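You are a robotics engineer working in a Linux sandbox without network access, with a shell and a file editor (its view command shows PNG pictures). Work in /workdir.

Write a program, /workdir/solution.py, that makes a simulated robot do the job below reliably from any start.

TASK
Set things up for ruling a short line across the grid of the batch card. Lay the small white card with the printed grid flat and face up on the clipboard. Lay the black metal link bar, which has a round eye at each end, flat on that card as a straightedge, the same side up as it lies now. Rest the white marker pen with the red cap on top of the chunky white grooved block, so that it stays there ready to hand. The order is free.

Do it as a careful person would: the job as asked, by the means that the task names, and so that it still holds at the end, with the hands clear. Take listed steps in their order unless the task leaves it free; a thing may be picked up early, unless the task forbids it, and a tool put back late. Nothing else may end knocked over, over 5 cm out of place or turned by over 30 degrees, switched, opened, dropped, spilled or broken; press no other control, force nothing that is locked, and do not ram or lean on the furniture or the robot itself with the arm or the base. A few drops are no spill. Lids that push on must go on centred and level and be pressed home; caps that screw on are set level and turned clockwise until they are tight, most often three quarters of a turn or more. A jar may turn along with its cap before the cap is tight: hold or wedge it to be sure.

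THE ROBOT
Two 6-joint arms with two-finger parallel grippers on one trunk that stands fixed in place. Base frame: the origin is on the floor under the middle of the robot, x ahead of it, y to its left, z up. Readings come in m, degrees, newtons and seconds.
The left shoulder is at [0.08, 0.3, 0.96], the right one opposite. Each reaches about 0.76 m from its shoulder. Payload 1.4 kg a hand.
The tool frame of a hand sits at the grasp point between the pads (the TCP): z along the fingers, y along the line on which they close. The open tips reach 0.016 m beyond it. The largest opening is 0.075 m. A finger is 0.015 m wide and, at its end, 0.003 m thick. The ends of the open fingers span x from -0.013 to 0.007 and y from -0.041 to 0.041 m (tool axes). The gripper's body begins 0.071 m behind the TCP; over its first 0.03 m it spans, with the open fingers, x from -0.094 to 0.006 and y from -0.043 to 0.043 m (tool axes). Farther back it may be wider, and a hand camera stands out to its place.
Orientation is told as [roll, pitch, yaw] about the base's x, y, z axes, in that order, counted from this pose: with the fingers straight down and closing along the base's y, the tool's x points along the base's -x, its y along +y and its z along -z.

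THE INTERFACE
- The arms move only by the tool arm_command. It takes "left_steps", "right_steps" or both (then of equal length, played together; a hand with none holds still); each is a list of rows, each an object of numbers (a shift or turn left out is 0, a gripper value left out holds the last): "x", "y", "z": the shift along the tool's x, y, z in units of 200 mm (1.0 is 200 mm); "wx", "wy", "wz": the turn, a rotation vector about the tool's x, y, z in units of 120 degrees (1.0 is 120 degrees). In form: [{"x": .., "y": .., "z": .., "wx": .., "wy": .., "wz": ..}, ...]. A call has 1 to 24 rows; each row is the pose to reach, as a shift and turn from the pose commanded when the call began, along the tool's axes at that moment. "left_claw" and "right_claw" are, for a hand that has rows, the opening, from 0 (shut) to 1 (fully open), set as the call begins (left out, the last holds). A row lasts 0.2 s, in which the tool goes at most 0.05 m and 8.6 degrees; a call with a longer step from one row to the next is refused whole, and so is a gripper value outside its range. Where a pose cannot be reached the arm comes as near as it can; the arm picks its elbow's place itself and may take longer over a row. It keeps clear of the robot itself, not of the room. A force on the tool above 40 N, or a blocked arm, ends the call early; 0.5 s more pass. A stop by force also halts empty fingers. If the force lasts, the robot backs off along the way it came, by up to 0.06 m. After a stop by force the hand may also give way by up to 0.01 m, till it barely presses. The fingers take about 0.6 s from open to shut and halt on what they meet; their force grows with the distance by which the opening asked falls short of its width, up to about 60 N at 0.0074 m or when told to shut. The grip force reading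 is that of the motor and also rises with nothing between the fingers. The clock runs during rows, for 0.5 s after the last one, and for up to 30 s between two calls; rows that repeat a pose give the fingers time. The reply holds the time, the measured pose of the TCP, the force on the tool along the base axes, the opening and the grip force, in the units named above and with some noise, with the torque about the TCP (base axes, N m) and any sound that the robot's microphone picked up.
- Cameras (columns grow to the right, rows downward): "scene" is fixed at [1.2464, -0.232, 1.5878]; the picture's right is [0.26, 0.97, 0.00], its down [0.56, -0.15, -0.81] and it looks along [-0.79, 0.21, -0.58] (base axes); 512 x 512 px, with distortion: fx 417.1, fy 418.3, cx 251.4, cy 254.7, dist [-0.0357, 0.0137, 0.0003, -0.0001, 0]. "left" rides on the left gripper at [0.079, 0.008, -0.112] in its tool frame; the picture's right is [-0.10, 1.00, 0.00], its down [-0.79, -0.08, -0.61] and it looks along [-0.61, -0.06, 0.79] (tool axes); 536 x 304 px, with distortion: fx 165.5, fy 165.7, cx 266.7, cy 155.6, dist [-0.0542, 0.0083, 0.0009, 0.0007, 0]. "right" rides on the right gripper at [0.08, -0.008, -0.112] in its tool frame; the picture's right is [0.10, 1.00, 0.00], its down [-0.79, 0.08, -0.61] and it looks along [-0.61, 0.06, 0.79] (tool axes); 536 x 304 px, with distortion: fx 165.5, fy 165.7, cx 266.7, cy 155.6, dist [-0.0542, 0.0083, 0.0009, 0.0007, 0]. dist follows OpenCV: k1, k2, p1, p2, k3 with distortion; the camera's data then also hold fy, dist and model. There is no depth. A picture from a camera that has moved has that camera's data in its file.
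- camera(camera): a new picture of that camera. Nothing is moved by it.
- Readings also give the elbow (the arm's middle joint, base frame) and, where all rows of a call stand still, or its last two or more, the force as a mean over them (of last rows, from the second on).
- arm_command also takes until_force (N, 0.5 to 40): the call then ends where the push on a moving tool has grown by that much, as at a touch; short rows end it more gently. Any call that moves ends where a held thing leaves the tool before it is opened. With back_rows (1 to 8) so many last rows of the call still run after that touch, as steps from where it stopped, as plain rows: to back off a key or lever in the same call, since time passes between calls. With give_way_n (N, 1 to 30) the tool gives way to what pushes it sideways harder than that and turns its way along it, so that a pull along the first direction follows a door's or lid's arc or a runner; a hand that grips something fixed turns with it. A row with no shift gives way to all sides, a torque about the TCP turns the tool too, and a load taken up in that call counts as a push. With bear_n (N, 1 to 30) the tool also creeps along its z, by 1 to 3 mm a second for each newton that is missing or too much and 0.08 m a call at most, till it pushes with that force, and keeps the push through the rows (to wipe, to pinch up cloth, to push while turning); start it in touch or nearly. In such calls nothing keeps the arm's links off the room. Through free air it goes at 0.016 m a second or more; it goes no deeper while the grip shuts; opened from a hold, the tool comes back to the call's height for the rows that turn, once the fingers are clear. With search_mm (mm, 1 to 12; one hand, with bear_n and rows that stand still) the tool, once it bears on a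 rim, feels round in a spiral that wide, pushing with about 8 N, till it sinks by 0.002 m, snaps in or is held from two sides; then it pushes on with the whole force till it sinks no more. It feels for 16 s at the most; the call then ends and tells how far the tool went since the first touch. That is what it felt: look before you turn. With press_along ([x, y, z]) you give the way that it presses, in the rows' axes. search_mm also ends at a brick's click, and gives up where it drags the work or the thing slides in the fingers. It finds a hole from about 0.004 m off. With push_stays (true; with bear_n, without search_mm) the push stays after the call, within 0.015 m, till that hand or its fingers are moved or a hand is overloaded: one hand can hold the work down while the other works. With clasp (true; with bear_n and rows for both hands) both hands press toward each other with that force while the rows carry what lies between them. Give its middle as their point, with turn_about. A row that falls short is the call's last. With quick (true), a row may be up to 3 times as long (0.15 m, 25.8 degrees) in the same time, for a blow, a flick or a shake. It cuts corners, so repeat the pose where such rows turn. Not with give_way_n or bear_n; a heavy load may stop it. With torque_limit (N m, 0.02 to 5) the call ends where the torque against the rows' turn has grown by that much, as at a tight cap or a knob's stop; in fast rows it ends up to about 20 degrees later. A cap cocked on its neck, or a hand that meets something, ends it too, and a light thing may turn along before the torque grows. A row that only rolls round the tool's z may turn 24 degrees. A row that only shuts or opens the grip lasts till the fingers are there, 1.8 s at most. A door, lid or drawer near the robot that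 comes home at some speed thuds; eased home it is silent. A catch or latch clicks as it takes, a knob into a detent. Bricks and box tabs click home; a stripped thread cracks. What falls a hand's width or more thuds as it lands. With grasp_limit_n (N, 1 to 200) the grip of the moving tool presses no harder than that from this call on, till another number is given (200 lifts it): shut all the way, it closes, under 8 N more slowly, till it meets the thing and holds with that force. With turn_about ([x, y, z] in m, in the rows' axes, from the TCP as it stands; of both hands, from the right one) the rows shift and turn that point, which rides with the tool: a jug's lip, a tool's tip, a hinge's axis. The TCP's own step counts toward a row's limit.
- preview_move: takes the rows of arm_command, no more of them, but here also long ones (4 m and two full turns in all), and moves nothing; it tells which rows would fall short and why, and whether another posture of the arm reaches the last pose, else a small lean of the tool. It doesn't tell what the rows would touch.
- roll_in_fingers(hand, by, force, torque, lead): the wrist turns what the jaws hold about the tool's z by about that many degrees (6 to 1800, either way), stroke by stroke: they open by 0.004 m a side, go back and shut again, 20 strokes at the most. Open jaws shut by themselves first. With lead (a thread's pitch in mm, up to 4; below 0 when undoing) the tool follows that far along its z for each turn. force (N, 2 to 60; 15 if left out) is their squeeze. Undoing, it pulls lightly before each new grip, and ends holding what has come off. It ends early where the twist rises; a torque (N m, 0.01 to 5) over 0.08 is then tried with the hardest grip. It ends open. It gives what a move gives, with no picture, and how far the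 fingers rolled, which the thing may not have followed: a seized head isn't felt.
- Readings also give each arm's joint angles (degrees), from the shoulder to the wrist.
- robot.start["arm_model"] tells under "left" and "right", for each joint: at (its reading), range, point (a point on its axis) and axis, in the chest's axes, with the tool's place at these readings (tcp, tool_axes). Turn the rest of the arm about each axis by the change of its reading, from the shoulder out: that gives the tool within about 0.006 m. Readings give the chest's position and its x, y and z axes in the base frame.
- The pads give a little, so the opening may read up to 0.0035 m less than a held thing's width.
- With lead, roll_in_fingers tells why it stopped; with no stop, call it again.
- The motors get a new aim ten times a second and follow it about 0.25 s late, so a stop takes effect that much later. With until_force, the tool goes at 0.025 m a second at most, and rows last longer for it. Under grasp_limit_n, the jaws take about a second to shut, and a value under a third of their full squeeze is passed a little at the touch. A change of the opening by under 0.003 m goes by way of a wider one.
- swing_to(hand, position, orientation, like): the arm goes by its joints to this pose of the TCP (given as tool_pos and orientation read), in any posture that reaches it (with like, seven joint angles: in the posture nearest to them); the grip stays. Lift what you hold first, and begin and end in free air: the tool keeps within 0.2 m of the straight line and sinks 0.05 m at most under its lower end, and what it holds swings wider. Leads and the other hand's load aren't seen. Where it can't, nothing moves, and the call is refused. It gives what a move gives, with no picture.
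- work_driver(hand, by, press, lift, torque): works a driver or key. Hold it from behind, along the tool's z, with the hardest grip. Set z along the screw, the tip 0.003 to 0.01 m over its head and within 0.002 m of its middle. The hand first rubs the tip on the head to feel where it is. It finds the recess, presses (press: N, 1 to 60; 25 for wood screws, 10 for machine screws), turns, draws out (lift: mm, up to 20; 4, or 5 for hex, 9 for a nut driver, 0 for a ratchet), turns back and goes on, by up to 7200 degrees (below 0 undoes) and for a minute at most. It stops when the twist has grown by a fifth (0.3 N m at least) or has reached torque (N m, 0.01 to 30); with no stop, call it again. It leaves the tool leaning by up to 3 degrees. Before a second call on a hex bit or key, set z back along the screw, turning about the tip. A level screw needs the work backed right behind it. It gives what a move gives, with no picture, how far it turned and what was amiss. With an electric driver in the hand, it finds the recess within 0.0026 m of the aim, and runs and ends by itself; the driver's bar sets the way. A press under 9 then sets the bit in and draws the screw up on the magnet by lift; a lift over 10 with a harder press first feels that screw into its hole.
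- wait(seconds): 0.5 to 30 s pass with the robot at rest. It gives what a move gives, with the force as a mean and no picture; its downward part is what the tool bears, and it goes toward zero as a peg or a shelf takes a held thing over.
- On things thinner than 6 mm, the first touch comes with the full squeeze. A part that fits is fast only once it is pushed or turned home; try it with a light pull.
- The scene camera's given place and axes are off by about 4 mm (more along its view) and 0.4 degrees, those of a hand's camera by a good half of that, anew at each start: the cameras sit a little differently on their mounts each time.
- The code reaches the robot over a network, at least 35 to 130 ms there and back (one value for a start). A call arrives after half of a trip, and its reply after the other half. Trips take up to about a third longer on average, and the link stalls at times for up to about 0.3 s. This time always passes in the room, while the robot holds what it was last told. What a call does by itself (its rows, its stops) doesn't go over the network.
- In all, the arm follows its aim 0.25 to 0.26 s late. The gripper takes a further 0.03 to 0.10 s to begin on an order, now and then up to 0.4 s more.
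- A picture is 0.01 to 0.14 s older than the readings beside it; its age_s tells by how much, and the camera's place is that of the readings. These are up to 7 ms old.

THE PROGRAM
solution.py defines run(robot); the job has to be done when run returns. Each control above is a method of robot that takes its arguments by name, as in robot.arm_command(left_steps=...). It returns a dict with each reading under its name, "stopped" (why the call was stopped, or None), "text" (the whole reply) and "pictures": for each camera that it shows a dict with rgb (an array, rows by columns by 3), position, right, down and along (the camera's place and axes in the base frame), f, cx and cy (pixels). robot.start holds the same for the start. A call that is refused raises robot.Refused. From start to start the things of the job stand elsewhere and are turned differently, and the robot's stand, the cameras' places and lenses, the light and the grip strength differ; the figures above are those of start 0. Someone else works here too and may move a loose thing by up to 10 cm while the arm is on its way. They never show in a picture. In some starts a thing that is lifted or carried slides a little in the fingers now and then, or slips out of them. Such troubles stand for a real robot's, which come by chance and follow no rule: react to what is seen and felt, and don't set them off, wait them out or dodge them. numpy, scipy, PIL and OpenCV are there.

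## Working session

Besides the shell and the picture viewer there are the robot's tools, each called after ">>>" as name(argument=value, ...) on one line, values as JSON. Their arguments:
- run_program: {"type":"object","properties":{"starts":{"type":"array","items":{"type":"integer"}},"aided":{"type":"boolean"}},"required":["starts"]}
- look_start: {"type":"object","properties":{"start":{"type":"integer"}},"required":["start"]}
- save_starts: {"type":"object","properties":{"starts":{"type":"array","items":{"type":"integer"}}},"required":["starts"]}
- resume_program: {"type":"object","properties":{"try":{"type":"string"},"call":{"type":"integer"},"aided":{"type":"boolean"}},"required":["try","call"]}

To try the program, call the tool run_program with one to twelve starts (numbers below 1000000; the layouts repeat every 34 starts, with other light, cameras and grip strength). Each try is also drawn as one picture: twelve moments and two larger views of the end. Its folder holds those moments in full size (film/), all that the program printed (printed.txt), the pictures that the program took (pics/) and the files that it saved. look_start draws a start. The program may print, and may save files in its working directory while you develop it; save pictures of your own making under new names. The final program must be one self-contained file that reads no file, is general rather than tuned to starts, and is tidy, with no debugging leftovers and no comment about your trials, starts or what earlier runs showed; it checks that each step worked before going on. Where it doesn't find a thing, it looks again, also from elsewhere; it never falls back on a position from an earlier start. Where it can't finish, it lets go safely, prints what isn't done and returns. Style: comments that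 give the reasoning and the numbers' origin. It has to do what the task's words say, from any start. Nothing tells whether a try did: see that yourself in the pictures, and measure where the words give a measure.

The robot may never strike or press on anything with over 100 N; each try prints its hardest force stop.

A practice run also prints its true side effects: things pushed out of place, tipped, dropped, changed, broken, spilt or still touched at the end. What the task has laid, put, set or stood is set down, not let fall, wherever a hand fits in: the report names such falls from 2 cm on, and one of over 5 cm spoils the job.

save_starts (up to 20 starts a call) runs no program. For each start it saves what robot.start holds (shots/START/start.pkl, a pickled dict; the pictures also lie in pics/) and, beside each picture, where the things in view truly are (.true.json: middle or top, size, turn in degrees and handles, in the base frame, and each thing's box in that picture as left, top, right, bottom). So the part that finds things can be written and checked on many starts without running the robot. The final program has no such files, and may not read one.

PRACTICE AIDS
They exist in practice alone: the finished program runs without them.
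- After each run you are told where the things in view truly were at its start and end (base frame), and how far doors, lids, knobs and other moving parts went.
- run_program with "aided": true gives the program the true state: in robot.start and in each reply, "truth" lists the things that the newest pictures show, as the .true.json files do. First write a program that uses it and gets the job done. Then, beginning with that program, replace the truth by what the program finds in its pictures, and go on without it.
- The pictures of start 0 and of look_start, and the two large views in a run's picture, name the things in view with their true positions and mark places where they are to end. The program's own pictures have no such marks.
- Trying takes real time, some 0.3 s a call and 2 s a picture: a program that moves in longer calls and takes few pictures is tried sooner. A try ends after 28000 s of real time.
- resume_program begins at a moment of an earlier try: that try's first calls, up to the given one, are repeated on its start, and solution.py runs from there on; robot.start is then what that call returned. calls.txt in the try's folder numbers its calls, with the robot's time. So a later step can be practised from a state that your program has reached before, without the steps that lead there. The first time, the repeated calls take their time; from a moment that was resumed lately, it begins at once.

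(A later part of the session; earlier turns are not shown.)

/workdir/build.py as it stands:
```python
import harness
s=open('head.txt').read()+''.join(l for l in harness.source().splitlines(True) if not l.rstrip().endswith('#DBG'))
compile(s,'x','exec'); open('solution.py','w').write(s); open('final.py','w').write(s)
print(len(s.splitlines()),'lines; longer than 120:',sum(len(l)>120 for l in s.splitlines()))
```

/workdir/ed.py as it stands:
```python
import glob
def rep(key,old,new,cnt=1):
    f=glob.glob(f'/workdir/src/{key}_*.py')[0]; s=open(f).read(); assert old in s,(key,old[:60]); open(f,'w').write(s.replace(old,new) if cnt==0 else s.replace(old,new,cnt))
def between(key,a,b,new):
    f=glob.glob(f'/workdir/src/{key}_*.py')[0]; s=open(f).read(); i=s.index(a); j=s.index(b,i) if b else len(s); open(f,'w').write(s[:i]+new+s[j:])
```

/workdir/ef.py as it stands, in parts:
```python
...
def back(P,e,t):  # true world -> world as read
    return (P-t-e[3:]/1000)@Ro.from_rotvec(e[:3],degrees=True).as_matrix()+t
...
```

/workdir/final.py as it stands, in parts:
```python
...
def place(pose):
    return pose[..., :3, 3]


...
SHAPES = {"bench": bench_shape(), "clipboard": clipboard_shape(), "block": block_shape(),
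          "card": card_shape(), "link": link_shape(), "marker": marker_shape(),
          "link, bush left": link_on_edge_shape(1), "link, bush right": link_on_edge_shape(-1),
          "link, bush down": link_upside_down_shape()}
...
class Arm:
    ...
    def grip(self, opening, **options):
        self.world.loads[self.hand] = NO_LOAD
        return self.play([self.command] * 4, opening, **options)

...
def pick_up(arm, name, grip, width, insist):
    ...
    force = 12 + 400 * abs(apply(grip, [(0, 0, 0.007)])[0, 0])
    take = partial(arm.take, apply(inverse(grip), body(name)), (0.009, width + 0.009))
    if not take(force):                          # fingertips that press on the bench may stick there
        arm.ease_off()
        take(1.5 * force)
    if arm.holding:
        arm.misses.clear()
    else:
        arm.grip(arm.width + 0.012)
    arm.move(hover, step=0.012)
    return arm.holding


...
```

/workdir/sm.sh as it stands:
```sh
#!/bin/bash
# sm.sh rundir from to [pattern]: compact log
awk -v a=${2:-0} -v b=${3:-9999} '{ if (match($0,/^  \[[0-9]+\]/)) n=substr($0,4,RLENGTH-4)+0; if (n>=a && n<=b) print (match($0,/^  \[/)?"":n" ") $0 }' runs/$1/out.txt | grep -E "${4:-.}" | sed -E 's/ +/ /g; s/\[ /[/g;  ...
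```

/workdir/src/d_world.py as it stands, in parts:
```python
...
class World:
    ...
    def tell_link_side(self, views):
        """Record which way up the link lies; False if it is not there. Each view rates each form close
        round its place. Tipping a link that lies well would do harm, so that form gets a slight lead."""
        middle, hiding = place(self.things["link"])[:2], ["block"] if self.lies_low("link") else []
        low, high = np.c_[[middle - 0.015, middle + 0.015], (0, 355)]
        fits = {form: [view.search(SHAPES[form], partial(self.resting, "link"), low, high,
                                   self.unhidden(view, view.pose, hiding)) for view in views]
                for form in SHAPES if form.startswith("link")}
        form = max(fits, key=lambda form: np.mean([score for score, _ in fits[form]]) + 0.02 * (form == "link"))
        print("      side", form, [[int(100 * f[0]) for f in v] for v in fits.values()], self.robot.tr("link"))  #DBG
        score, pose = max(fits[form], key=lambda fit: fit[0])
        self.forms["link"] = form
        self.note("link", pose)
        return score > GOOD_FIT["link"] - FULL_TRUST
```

```bash
cd /workdir && ./sm.sh 059_start1163 476 700 | grep -vE "wait|fit |camera" | cut -c1-190 | head -130
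```

```text
 [477] 1006s travel/move n17 [543 147 993] lead [-0 -0 6] 1 F [6 -1 3] w 75 0 
479 side link [[73, 75, 68], [65, 69, 70], [62, 66, 66], [67, 73, 72]] link=[0.599, 0.142, 0.91] y-144 t4
479 spot marker NO 0.31 [608 371 900] 92 err [-33 57] -79 tilt 72 z 0.91
479 pick link 3 final_places [10 -2 19] -10 36.0
 [480] 1014s travel/move n13 [582 138 985] lead [0 -0 -6] 0 F [-2 0 2] w 56 0 
482 spot link ok 0.62 [581 135 917] -141 err [-17 -6] 3 tilt 4 z 0.91
 [483] 1019s settle/nudge n3 [582 136 954] lead [0 -0 3] 1 F [6 -3 2] w 56 0 
 [484] 1020s settle/nudge n1 [582 136 955] lead [0 -1 11] 1 F [-4 2 -3] w 56 0 
 [485] 1020s settle/nudge n1 [583 135 967] lead [-0 -0 7] 0 F [2 -1 -1] w 56 0 
 [486] 1023s pick_up/touch_down n9 [581 135 935] lead [0 -0 3] 0 F [4 -1 1] w 56 0 
 [487] 1027s pick_up/take/grip n4 [581 135 933] lead [0 -0 5] 0 F [6 -3 1] w 0 41 
 [488] 1028s pick_up/ease_off n1 [581 134 932] lead [0 0 1] 0 F [4 -3 2] w 0 40 
 [489] 1030s pick_up/take/grip n4 [580 134 931] lead [0 0 1] 0 F [2 -2 1] w 0 40 
 [490] 1031s pick_up/grip n4 [581 135 932] lead [0 -0 1] 0 F [1 1 1] w 12 0 
 [491] 1033s pick_up/move n7 [582 136 979] lead [1 1 -0] 0 F [-7 2 -3] w 12 0 
 [492] 1037s travel/move n12 [551 139 991] lead [0 0 8] 1 F [11 -5 3] w 74 0 
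494 TRUE link=[0.599, 0.144, 0.91] y-148 t4
494 spot link ok 0.68 [580 146 913] 18 err [-18 2] 166 tilt 4 z 0.91
 [495] 1049s travel/move n16 [580 147 1029] lead [0 -0 0] 0 F [3 -1 2] w 74 0 
 [499] 1058s travel/move n27 [579 145 1027] lead [1 1 2] 0 F [6 -2 3] w 74 0 
 [502] 1064s travel/move n16 [539 127 997] lead [1 -0 1] 0 F [6 -2 3] w 74 0 
504 side link, bush down [[69, 77, 66], [63, 65, 69], [62, 63, 68], [66, 77, 76]] link=[0.599, 0.144, 0.91] y-148 t4
504 spot marker NO 0.31 [622 363 900] 111 err [-19 49] -60 tilt 72 z 0.91
504 pick link, bush down 5 final_places [0 -2 18] -10 42.0
 [505] 1074s travel/move n12 [588 139 975] lead [0 -0 3] 0 F [2 -1 0] w 54 0 
507 spot link, bush down NO 0.55 [613 93 904] -180 err [14 -50] -32 tilt 4 z 0.91
508 spot link, bush down ok 0.57 [596 157 902] -164 err [-2 13] -16 tilt 4 z 0.91
 [509] 1079s settle/nudge n3 [589 143 953] lead [1 0 9] 1 F [8 -4 1] w 54 0 
 [510] 1081s pick_up/touch_down n7 [591 143 937] lead [0 1 -3] 0 F [2 -1 1] w 54 0 
 [511] 1082s pick_up/touch_down n1 [590 144 933] lead [1 1 -3] 0 F [-5 1 1] w 54 0 
 [512] 1083s settle/nudge n1 [589 144 936] lead [1 0 2] 0 F [-5 1 -2] w 54 0 
 [513] 1084s settle/nudge n1 [590 144 942] lead [1 0 1] 0 F [-4 1 -2] w 54 0 
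 [514] 1088s pick_up/take/grip n4 [590 144 942] lead [1 0 1] 0 F [0 0 1] w 0 27 
 [515] 1089s pick_up/ease_off n1 [589 143 941] lead [1 0 1] 0 F [4 -2 3] w 0 27 
 [516] 1090s pick_up/take/grip n4 [589 143 941] lead [1 0 1] 0 F [3 -2 0] w 0 27 
 [517] 1092s pick_up/grip n4 [589 143 941] lead [1 0 1] 0 F [2 0 2] w 11 0 
 [518] 1094s pick_up/move n7 [588 139 979] lead [0 -0 -0] 0 F [-11 6 -5] w 11 0 
 [519] 1097s travel/move n12 [551 141 992] lead [0 1 7] 1 F [11 -6 5] w 74 0 
521 spot link ok 0.69 [580 147 913] 17 err [-18 3] 165 tilt 4 z 0.91
 [522] 1108s travel/move n16 [580 148 1029] lead [0 -1 0] 0 F [-6 3 -4] w 74 0 
 [526] 1117s travel/move n27 [579 145 1026] lead [1 1 3] 0 F [-5 1 -3] w 74 0 
 [529] 1124s travel/move n16 [539 127 999] lead [1 -0 0] 0 F [-6 2 -3] w 74 0 
531 side link [[68, 77, 65], [62, 66, 69], [62, 64, 68], [65, 68, 76]] link=[0.599, 0.144, 0.91] y-148 t4
531 spot marker NO 0.31 [671 246 958] -118 err [29 -67] 71 tilt 72 z 0.91
531 pick link 6 final_places [10 -2 19] -10 36.0
 [532] 1132s travel/move n11 [587 139 987] lead [1 -0 -8] 0 F [2 0 3] w 55 0 
534 spot link ok 0.62 [581 136 917] -144 err [-18 -8] 4 tilt 4 z 0.91
 [535] 1137s settle/nudge n3 [584 138 945] lead [1 -1 9] 1 F [13 -6 3] w 55 0 
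 [536] 1138s settle/nudge n3 [585 138 962] lead [0 -1 10] 1 F [6 -1 1] w 55 0 
 [537] 1140s pick_up/touch_down n9 [583 136 938] lead [1 -1 -0] 0 F [8 -3 3] w 55 0 
 [538] 1145s pick_up/take/grip n4 [583 137 938] lead [1 -1 0] 0 F [2 -1 0] w 0 0 
 [539] 1146s pick_up/ease_off n1 [582 137 938] lead [0 -0 -0] 0 F [8 -3 2] w 0 0 
 [540] 1147s pick_up/take/grip n4 [582 137 938] lead [0 -0 0] 0 F [1 0 2] w 0 0 
 [541] 1149s pick_up/grip n4 [583 137 937] lead [0 -0 0] 0 F [4 -2 1] w 12 0 
 [542] 1151s pick_up/move n7 [587 137 981] lead [1 2 -2] 0 F [-10 4 -4] w 12 0 
 [543] 1154s travel/move n11 [552 139 990] lead [1 1 9] 1 F [-2 0 -2] w 75 0 
545 spot link ok 0.68 [585 146 913] -156 err [-13 2] -8 tilt 4 z 0.91
 [546] 1165s travel/move n16 [585 127 1021] lead [-0 -0 8] 1 F [10 -4 3] w 75 0 
 [550] 1174s travel/move n27 [544 165 994] lead [0 1 5] 1 F [5 -1 2] w 75 0 
 [553] 1181s travel/move n16 [545 146 991] lead [0 -0 7] 1 F [8 -2 3] w 75 0 
555 side link [[73, 75, 68], [65, 66, 69], [63, 63, 67], [70, 74, 70]] link=[0.599, 0.144, 0.91] y-148 t4
555 spot marker NO 0.34 [624 372 900] 120 err [-17 58] -51 tilt 72 z 0.91
555 pick link 8 final_places [-13 -2 18] -10 39.0
 [556] 1190s travel/move n12 [604 151 984] lead [2 0 -5] 0 F [-9 4 -2] w 53 0 
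558 spot link ok 0.63 [580 135 917] -145 err [-18 -8] 3 tilt 4 z 0.91
 [559] 1195s settle/nudge n3 [602 150 949] lead [1 0 9] 1 F [6 -3 1] w 53 0 
 [560] 1196s settle/nudge n3 [602 150 960] lead [1 0 12] 1 F [6 -2 0] w 53 0 
 [561] 1199s pick_up/touch_down n9 [602 151 938] lead [0 -0 -0] 0 F [3 -1 2] w 53 0 
 [562] 1203s pick_up/take/grip n4 [602 151 936] lead [0 -0 1] 0 F [-2 1 -1] w 0 0 
 [563] 1204s pick_up/ease_off n1 [602 151 934] lead [0 -0 2] 0 F [5 -2 1] w 0 0 
 [564] 1205s pick_up/take/grip n4 [602 152 934] lead [0 -0 2] 0 F [1 0 0] w 0 0 
 [565] 1207s pick_up/grip n4 [602 152 934] lead [0 -0 2] 0 F [0 0 0] w 11 0 
 [566] 1209s pick_up/move n7 [604 151 979] lead [1 0 -0] 0 F [-7 2 -2] w 11 0 
 [567] 1212s travel/move n12 [551 140 991] lead [0 1 7] 1 F [6 -2 4] w 75 0 
569 spot link ok 0.68 [585 147 913] -156 err [-13 3] -8 tilt 4 z 0.91
 [570] 1223s travel/move n16 [544 147 992] lead [1 -0 7] 1 F [4 -1 2] w 75 0 
 [574] 1232s travel/move n27 [544 166 1000] lead [1 1 -0] 0 F [-6 0 -3] w 75 0 
 [577] 1239s travel/move n16 [545 148 996] lead [-0 -0 3] 1 F [7 -2 3] w 75 0 
579 side link, bush down [[71, 76, 68], [72, 68, 69], [61, 67, 68], [78, 72, 77]] link=[0.599, 0.144, 0.91] y-148 t4
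579 spot marker NO 0.31 [617 374 900] 102 err [-24 60] -69 tilt 72 z 0.91
579 pick link, bush down 13 final_places [46 -2 20] -10 33.0
 [580] 1248s travel/move n10 [541 148 985] lead [3 1 -3] 0 F [-5 1 -1] w 68 0 
582 spot link, bush down ok 0.63 [597 157 910] -157 err [-2 13] -9 tilt 4 z 0.91
 [583] 1252s settle/nudge n5 [553 146 966] lead [4 1 -2] 0 F [-13 4 -4] w 68 0 
 [584] 1254s pick_up/touch_down n5 [559 145 943] lead [1 1 -1] 0 F [3 -2 2] w 68 0 
 [585] 1254s pick_up/touch_down n1 [557 145 933] lead [1 1 3] 0 F [8 -2 2] w 68 0 
 [586] 1255s settle/nudge n1 [556 146 939] lead [2 0 6] 1 F [-4 1 -2] w 68 0 
 [587] 1256s settle/nudge n1 [558 146 948] lead [1 0 0] 0 F [-8 2 -2] w 68 0 
 [588] 1257s settle/nudge n1 [557 145 938] lead [2 0 4] 0 F [5 -2 2] w 68 0 
 [589] 1258s settle/nudge n1 [557 145 941] lead [3 0 4] 0 F [-11 2 -4] w 68 0 
 [590] 1261s pick_up/take/grip n4 [558 145 944] lead [1 0 2] 0 F [1 -1 1] w 0 0 
 [591] 1262s pick_up/ease_off n1 [557 145 944] lead [1 0 -0] 0 F [8 -2 1] w 0 0 
 [592] 1264s pick_up/take/grip n4 [557 145 944] lead [1 0 -0] 0 F [0 0 0] w 0 0 
 [593] 1265s pick_up/grip n4 [557 144 943] lead [1 0 0] 0 F [3 -1 1] w 12 0 
 [594] 1267s pick_up/move n7 [544 149 970] lead [0 0 11] 1 F [2 -1 -1] w 12 0 
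 [595] 1271s travel/move n11 [556 157 992] lead [0 -1 6] 1 F [4 -1 0] w 74 0 
597 TRUE link=[0.597, 0.153, 0.907] y-156 t0
597 spot link ok 0.67 [594 156 910] -162 err [-2 3] -6
 [598] 1281s travel/move n17 [574 157 997] lead [0 -1 2] 0 F [11 -4 4] w 74 0 
 [602] 1291s travel/move n29 [614 154 989] lead [0 1 10] 1 F [7 -1 1] w 74 0 
 [605] 1297s travel/move n17 [554 157 991] lead [0 -1 8] 1 F [7 -1 3] w 74 0 
607 side link [[74, 71, 65], [63, 69, 71], [59, 67, 67], [62, 70, 77]] link=[0.597, 0.153, 0.907] y-156 t0
607 spot marker NO 0.35 [622 372 900] 123 err [-19 58] -48 tilt 72 z 0.91
607 pick link 14 final_places [10 -3 19] -15 36.0
 [608] 1306s travel/move n12 [574 161 977] lead [3 1 -2] 0 F [1 0 2] w 41 0 
610 spot link ok 0.63 [593 158 902] -162 err [-3 5] -6
 [611] 1312s settle/nudge n5 [589 159 957] lead [3 1 -3] 0 F [0 1 1] w 41 0 
 [612] 1314s pick_up/touch_down n5 [590 160 930] lead [1 1 1] 0 F [3 -1 2] w 41 0 
 [613] 1315s pick_up/grip n4 [591 160 929] lead [1 1 2] 0 F [0 1 -1] w 25 0 
 [614] 1316s pick_up/touch_down n1 [590 160 927] lead [0 0 2] 0 F [11 -2 3] w 25 0 
 [615] 1318s pick_up/take/grip n4 [589 160 927] lead [1 0 2] 0 F [0 -1 0] w 1 31 
 [616] 1320s pick_up/ease_off n1 [588 161 927] lead [1 -0 0] 0 F [7 -2 2] w 1 32 
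 [617] 1321s pick_up/take/grip n4 [588 161 927] lead [1 -0 0] 0 F [2 -1 1] w 1 31 
 [618] 1322s pick_up/grip n4 [588 161 927] lead [1 -0 0] 0 F [3 0 1] w 13 0 
 [619] 1325s pick_up/move n9 [576 162 966] lead [1 1 8] 0 F [-2 0 -2] w 13 0 
 [620] 1328s travel/move n11 [556 160 991] lead [0 -1 8] 1 F [12 -3 4] w 74 0 
622 TRUE link=[0.598, 0.151, 0.907] y-157 t0
622 spot link ok 0.67 [597 154 910] -164 err [-0 3] -7
 [623] 1340s travel/move n17 [576 155 992] lead [0 -1 6] 1 F [12 -4 3] w 74 0 
 [627] 1350s travel/move n29 [615 152 987] lead [2 1 11] 1 F [-1 0 -2] w 74 0 
 [630] 1357s travel/move n18 [557 154 991] lead [0 -0 7] 1 F [11 -2 4] w 74 0 
632 side link [[77, 70, 65], [64, 68, 71], [59, 66, 68], [63, 69, 76]] link=[0.598, 0.151, 0.907] y-157 t0
632 spot marker NO 0.37 [627 373 900] 128 err [-14 59] -43 tilt 72 z 0.91
632 pick link 14 final_places [0 -4 20] -20 39.0
 [633] 1366s travel/move n11 [598 162 977] lead [2 -0 -4] 0 F [0 0 1] w 38 0 
635 spot link ok 0.66 [595 158 910] 21 err [-2 7] 178
 [636] 1373s travel/move n11 [555 158 994] lead [0 -0 5] 1 F [6 -2 2] w 74 0 
638 spot link ok 0.66 [585 153 910] 11 err [-12 2] 168
 [639] 1384s travel/move n16 [585 134 1021] lead [0 -0 8] 1 F [8 -3 3] w 74 0 
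 [643] 1394s travel/move n28 [603 152 1003] lead [2 1 -3] 0 F [2 -1 2] w 74 0 
```

```bash
cd /workdir && ./sm.sh 059_start1164 366 455 | grep -vE "wait|fit |camera" | cut -c1-190 | head -70
```

```text
 [366] 1247s set_down/nudge n9 [581 354 955] lead [1 -0 11] 0 F [1 1 -3] w 34 0 
366 CYCLE 1 0.25
 [367] 1251s travel/move n15 [531 14 1001] lead [-0 -0 -2] 0 F [-10 5 -4] w 75 0 
369 TRUE link=[0.573, 0.356, 0.907] y-1 t0
369 spot card ok 0.76 [591 -6 904] 125 err [6 -5] 0
 [370] 1258s travel/move n16 [537 354 991] lead [-0 1 6] 0 F [8 0 2] w 75 0 
372 spot link ok 0.85 [578 356 900] -1 err [5 0] -0
372 spot marker ok 0.73 [623 301 900] -0 err [3 1] -0
372 pick link 0 final_places [0 0 15] 0 48.0
 [373] 1264s travel/move n7 [577 354 949] lead [1 2 4] 0 F [-2 -1 -2] w 47 0 
375 TRUE link=[0.645, 0.364, 0.907] y-2 t0
375 spot link NO 0.57 [553 365 900] 178 err [-91 1] -180
376 spot link ok 0.91 [650 363 900] -2 err [5 -0] 0
 [377] 1272s travel/move n9 [588 363 1000] lead [0 -0 -1] 0 F [-5 0 -2] w 74 0 
379 spot link ok 0.83 [650 363 900] -2 err [5 -0] 0
379 spot marker ok 0.79 [623 299 900] -0 err [3 -0] -0
379 pick link 0 final_places [0 0 15] 0 48.0
 [380] 1278s travel/move n9 [651 363 966] lead [-0 -0 -11] 0 F [0 0 3] w 56 0 
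382 spot link ok 0.77 [649 363 900] -3 err [4 -0] -1
 [383] 1282s settle/nudge n5 [649 362 934] lead [-0 1 -7] 0 F [4 0 2] w 56 0 
 [384] 1283s pick_up/touch_down n3 [650 361 922] lead [-0 2 -7] 0 F [-2 -1 1] w 56 0 
 [385] 1284s pick_up/touch_down n1 [651 362 919] lead [-1 1 -9] 0 F [1 0 2] w 56 0 
 [386] 1284s pick_up/touch_down n1 [652 363 917] lead [-2 1 -13] 1 F [5 -1 4] w 57 0 
 [387] 1288s pick_up/take/grip n4 [653 365 917] lead [-3 -0 -12] 1 F [0 0 2] w 20 14 
 [388] 1291s pick_up/move n9 [649 362 943] lead [2 0 10] 1 F [-8 0 -4] w 20 13 
 [389] 1293s travel/move n6 [641 323 976] lead [1 -2 15] 2 F [1 -1 -2] w 20 13 
 [390] 1294s travel/move n2 [632 286 1002] lead [-3 -2 8] 0 F [-3 0 -2] w 28 0 
390 TEST DROP
 [391] 1295s set_down/grip n4 [631 285 1003] lead [-3 -0 7] 0 F [6 1 2] w 33 0 
 [392] 1298s set_down/nudge n11 [611 285 1049] lead [-1 -0 9] 0 F [2 0 0] w 33 0 
 [393] 1301s travel/move n9 [572 305 993] lead [-2 1 4] 0 F [10 0 4] w 75 0 
395 TRUE link=[0.639, 0.326, 0.907] y-2 t0
395 TRUE marker=[0.621, 0.295, 0.908] y-5 t54
395 spot link ok 0.84 [644 325 900] -2 err [5 -0] -0
395 spot marker ok 0.79 [625 295 900] -5 err [4 0] 0 tilt 54 z 0.908
395 pick link 23 final_places [0 4 19] -20 51.0
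395 drag 0.003 75 0.04 1 [0 35 -85] [654 364 900] -9.0
395 drag 0.003 90 0.04 1 [0 35 -85] [644 365 900] -9.0
395 drag 0.003 105 0.04 1 [0 35 -85] [633 364 900] -9.0
395 drag 0.003 135 0.04 1 [0 35 -85] [615 354 900] -7.0
395 drag 0.003 150 0.04 1 [0 35 -85] [609 345 900] -5.0
395 drag 0.003 165 0.09 1 [0 35 -85] [557 349 900] -5.0
395 drag -0.045 75 0.04 0 [-20 35 0] [648 343 900] -29.0
395 drag -0.045 90 0.04 0 [-20 35 0] [638 345 900] -28.0
395 drag -0.045 105 0.04 0 [-20 35 0] [629 346 900] -26.0
395 drag -0.045 120 0.04 0 [0 30 0] [620 344 900] -22.0
395 drag -0.045 135 0.04 0 [0 30 0] [613 341 900] -18.0
395 drag -0.045 150 0.09 0 [0 30 0] [563 356 900] -20.0
 [396] 1315s travel/move n10 [587 320 969] lead [-0 3 -6] 1 F [8 0 3] w 32 0 
398 spot link ok 0.71 [644 320 900] -8 err [5 -5] -6
 [399] 1320s settle/nudge n3 [592 324 953] lead [1 3 -6] 0 F [-2 0 1] w 1 0 
 [400] 1321s settle/nudge n1 [593 324 948] lead [3 2 -3] 0 F [-13 -1 -4] w 1 0 
 [401] 1321s settle/nudge n1 [595 324 946] lead [2 1 -3] 0 F [-8 0 -2] w 1 0 
 [402] 1323s drag/touch_down n5 [601 323 935] lead [-1 2 -7] 0 F [6 0 3] w 1 0 
 [403] 1324s drag/touch_down n3 [603 325 931] lead [-4 0 -8] 1 F [-2 0 1] w 1 0 
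 [404] 1325s drag/touch_down n1 [603 324 929] lead [-6 0 -11] 2 F [3 0 4] w 1 0 
 [405] 1326s drag/touch_down n1 [602 324 929] lead [-7 0 -16] 2 F [5 0 6] w 1 0 
 [406] 1329s drag n16 [537 367 927] lead [-18 4 -13] 4 F [6 0 3] w 1 0 
 [407] 1331s drag/ease_off n5 [538 366 928] lead [-1 1 -0] 0 F [1 0 -1] w 1 0 
 [408] 1332s drag/move n5 [536 365 956] lead [1 0 9] 1 F [0 1 -3] w 1 0 
 [409] 1336s travel/move n9 [525 369 1000] lead [0 1 -2] 0 F [-5 -1 -3] w 74 0 
411 TRUE link=[0.577, 0.367, 0.907] y-2 t0
411 spot link ok 0.85 [582 366 900] -3 err [5 -0] -1
411 spot marker NO 0.51 [596 297 900] 173 err [-24 2] 178 tilt 54 z 0.908
411 pick link 0 final_places [0 0 15] 0 48.0
 [412] 1344s travel/move n10 [583 364 949] lead [-0 1 4] 0 F [3 0 0] w 56 0 
414 spot link ok 0.69 [581 366 900] -3 err [4 -0] -1
 [415] 1349s settle/nudge n3 [582 366 946] lead [-0 1 -2] 0 F [3 1 2] w 56 0 
 [416] 1351s pick_up/touch_down n7 [583 366 921] lead [-1 0 -6] 0 F [0 0 2] w 56 0 
 [417] 1352s pick_up/touch_down n1 [583 366 918] lead [-2 1 -9] 0 F [1 0 5] w 56 0 
```

```bash
cd /workdir && ./sm.sh 059_start1163 644 700 | grep -vE "wait|fit |camera" | cut -c1-190 | head -60; tail -5 runs/059_start1163/out.txt | cut -c1-250
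```

```text
 [646] 1400s travel/move n16 [545 153 997] lead [0 -0 2] 0 F [4 -1 2] w 74 0 
648 side link, bush down [[72, 72, 65], [66, 67, 72], [63, 65, 68], [69, 72, 76]] link=[0.598, 0.151, 0.907] y-157 t0
648 spot marker NO 0.30 [683 251 958] -97 err [41 -62] 92 tilt 72 z 0.91
648 pick link, bush down 17 final_places [46 -0 19] 5 27.0
 [649] 1409s travel/move n5 [550 149 964] lead [0 -0 -1] 0 F [-1 1 -1] w 50 0 
651 spot link, bush down ok 0.72 [655 281 968] 15 err [57 130] 172
 [652] 1415s travel/move n9 [594 260 1048] lead [1 1 11] 2 F [-4 0 -5] w 75 0 
654 spot link ok 0.70 [588 153 910] -170 err [-9 2] -13
 [655] 1427s travel/move n17 [588 134 1020] lead [-0 -1 8] 1 F [3 0 -1] w 75 0 
 [659] 1437s travel/move n28 [607 151 997] lead [1 1 2] 0 F [5 -2 3] w 75 0 
 [662] 1443s travel/move n17 [547 153 992] lead [0 0 7] 1 F [7 -2 2] w 75 0 
664 side link [[72, 72, 66], [65, 68, 71], [64, 66, 68], [68, 70, 77]] link=[0.598, 0.151, 0.907] y-157 t0
664 spot marker NO 0.33 [626 378 900] 119 err [-15 64] -52 tilt 72 z 0.91
664 pick link 8 final_places [0 -2 18] -10 36.0
 [665] 1452s travel/move n11 [593 149 973] lead [0 -1 5] 1 F [6 -2 2] w 54 0 
667 spot link ok 0.64 [584 144 917] -158 err [-14 -7] -1
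 [668] 1456s settle/nudge n1 [590 148 958] lead [1 -2 11] 1 F [9 -2 2] w 54 0 
 [669] 1457s settle/nudge n1 [591 146 959] lead [1 -1 9] 1 F [2 0 1] w 54 0 
 [670] 1459s pick_up/touch_down n7 [591 145 944] lead [0 -0 -5] 0 F [5 -1 2] w 54 0 
 [671] 1460s pick_up/touch_down n1 [591 147 938] lead [0 -0 -4] 0 F [-3 1 0] w 54 0 
 [672] 1464s pick_up/take/grip n4 [591 146 933] lead [0 -0 0] 0 F [2 -1 0] w 0 4 
 [673] 1465s pick_up/ease_off n1 [588 147 928] lead [2 -1 4] 0 F [-8 3 -4] w 0 4 
 [674] 1467s pick_up/take/grip n4 [588 147 929] lead [2 -1 4] 0 F [-4 2 -1] w 0 4 
 [675] 1468s pick_up/grip n4 [589 147 931] lead [2 -1 1] 0 F [-6 0 -1] w 8 0 
 [676] 1470s pick_up/move n7 [591 148 975] lead [3 -0 2] 0 F [-9 1 -3] w 8 0 
 [677] 1474s travel/move n15 [301 330 1008] lead [-1 -0 1] 0 F [4 -2 2] w 8 0 
677 RESULT it cannot be got to stay there link=[0.303, 0.331, 0.983] y179 t22 card=[0.595, -0.007, 0.907] y174 t1
  [674] 1467s pick_up/take/grip n4 [588.9 147.8 929. ] lead [ 2.4 -1.1  4.6] 0.6 F [-4  2 -1] w 0.0 4.2 
  [675] 1468s lay_rod/pick_up/grip n4 [589.2 147.7 931.8] lead [ 2.1 -1.   1.7] 0.7 F [-6  0 -1] w 8.2 0.1 
  [676] 1470s pick_up/move n7 [591.  148.2 975.9] lead [ 3.1 -0.4  2.8] 0.9 F [-9  1 -3] w 8.2 0.1 
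  [677] 1474s travel/move n15 [ 301.4  330.4 1008. ] lead [-1.4 -0.6  1.6] 0.7 F [ 4 -2  2] w 8.3 0.0 
RESULT it cannot be got to stay there link=[0.303, 0.331, 0.983] y179.0 t22 card=[0.595, -0.007, 0.907] y174.0 t1
```

```bash
cd /workdir && cp -r src v/src_bak7 && grep -n "tell_link_side" -A16 src/d_world.py && python - <<'E'
from ed import *
rep('h','''        arm.grip(arm.width + 0.012)
''','''        arm.grip(1.3 * arm.width + 0.004)        # no wider, or shut fingertips could wedge in an eye
''')
rep('d','''        """Record which way up the link lies; False if it is not there. Each view rates each form close
        round its place. Tipping a link that lies well would do harm, so that form gets a slight lead."""
''','''        """Record which way up the link lies; False if it is not there. Each view rates each form close
        round its place. Tipping a link that lies well would do harm, so that form gets a slight lead,
        and the plain black one, which fits any dark bar fairly well, is set back."""
        leads = {"link": 0.02, "link, bush left": 0, "link, bush right": 0, "link, bush down": -0.04}
''')
rep('d','''                for form in SHAPES if form.startswith("link")}
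''','''                for form in leads}
''')
rep('d','''+ 0.02 * (form == "link"))''','''+ leads[form])''')
E
python build.py && grep -n "def tell_link_side" -A17 final.py
```

```text
368:    def tell_link_side(self, views):
369-        """Record which way up the link lies; False if it is not there. Each view rates each form close
370-        round its place. Tipping a link that lies well would do harm, so that form gets a slight lead."""
371-        middle, hiding = place(self.things["link"])[:2], ["block"] if self.lies_low("link") else []
372-        low, high = np.c_[[middle - 0.015, middle + 0.015], (0, 355)]
373-        fits = {form: [view.search(SHAPES[form], partial(self.resting, "link"), low, high,
374-                                   self.unhidden(view, view.pose, hiding)) for view in views]
375-                for form in SHAPES if form.startswith("link")}
376-        form = max(fits, key=lambda form: np.mean([score for score, _ in fits[form]]) + 0.02 * (form == "link"))
377-        print("      side", form, [[int(100 * f[0]) for f in v] for v in fits.values()], self.robot.tr("link"))  #DBG
378-        score, pose = max(fits[form], key=lambda fit: fit[0])
379-        self.forms["link"] = form
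380-        self.note("link", pose)
381-        return score > GOOD_FIT["link"] - FULL_TRUST
382-
1801 lines; longer than 120: 0
861:    def tell_link_side(self, views):
862-        """Record which way up the link lies; False if it is not there. Each view rates each form close
863-        round its place. Tipping a link that lies well would do harm, so that form gets a slight lead,
864-        and the plain black one, which fits any dark bar fairly well, is set back."""
865-        leads = {"link": 0.02, "link, bush left": 0, "link, bush right": 0, "link, bush down": -0.04}
866-        middle, hiding = place(self.things["link"])[:2], ["block"] if self.lies_low("link") else []
867-        low, high = np.c_[[middle - 0.015, middle + 0.015], (0, 355)]
868-        fits = {form: [view.search(SHAPES[form], partial(self.resting, "link"), low, high,
869-                                   self.unhidden(view, view.pose, hiding)) for view in views]
870-                for form in leads}
871-        form = max(fits, key=lambda form: np.mean([score for score, _ in fits[form]]) + leads[form])
872-        score, pose = max(fits[form], key=lambda fit: fit[0])
873-        self.forms["link"] = form
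874-        self.note("link", pose)
875-        return score > GOOD_FIT["link"] - FULL_TRUST
876-
877-
878-# ------------------------------------------------------------------------------------------
```

```bash
cd /workdir && cp final.py v/final_060.py && cp -r src v/src_bak8 && cmp solution.py final.py && python -m pyflakes solution.py 2>&1 | head
```

```text
python3.13: No module named pyflakes
```

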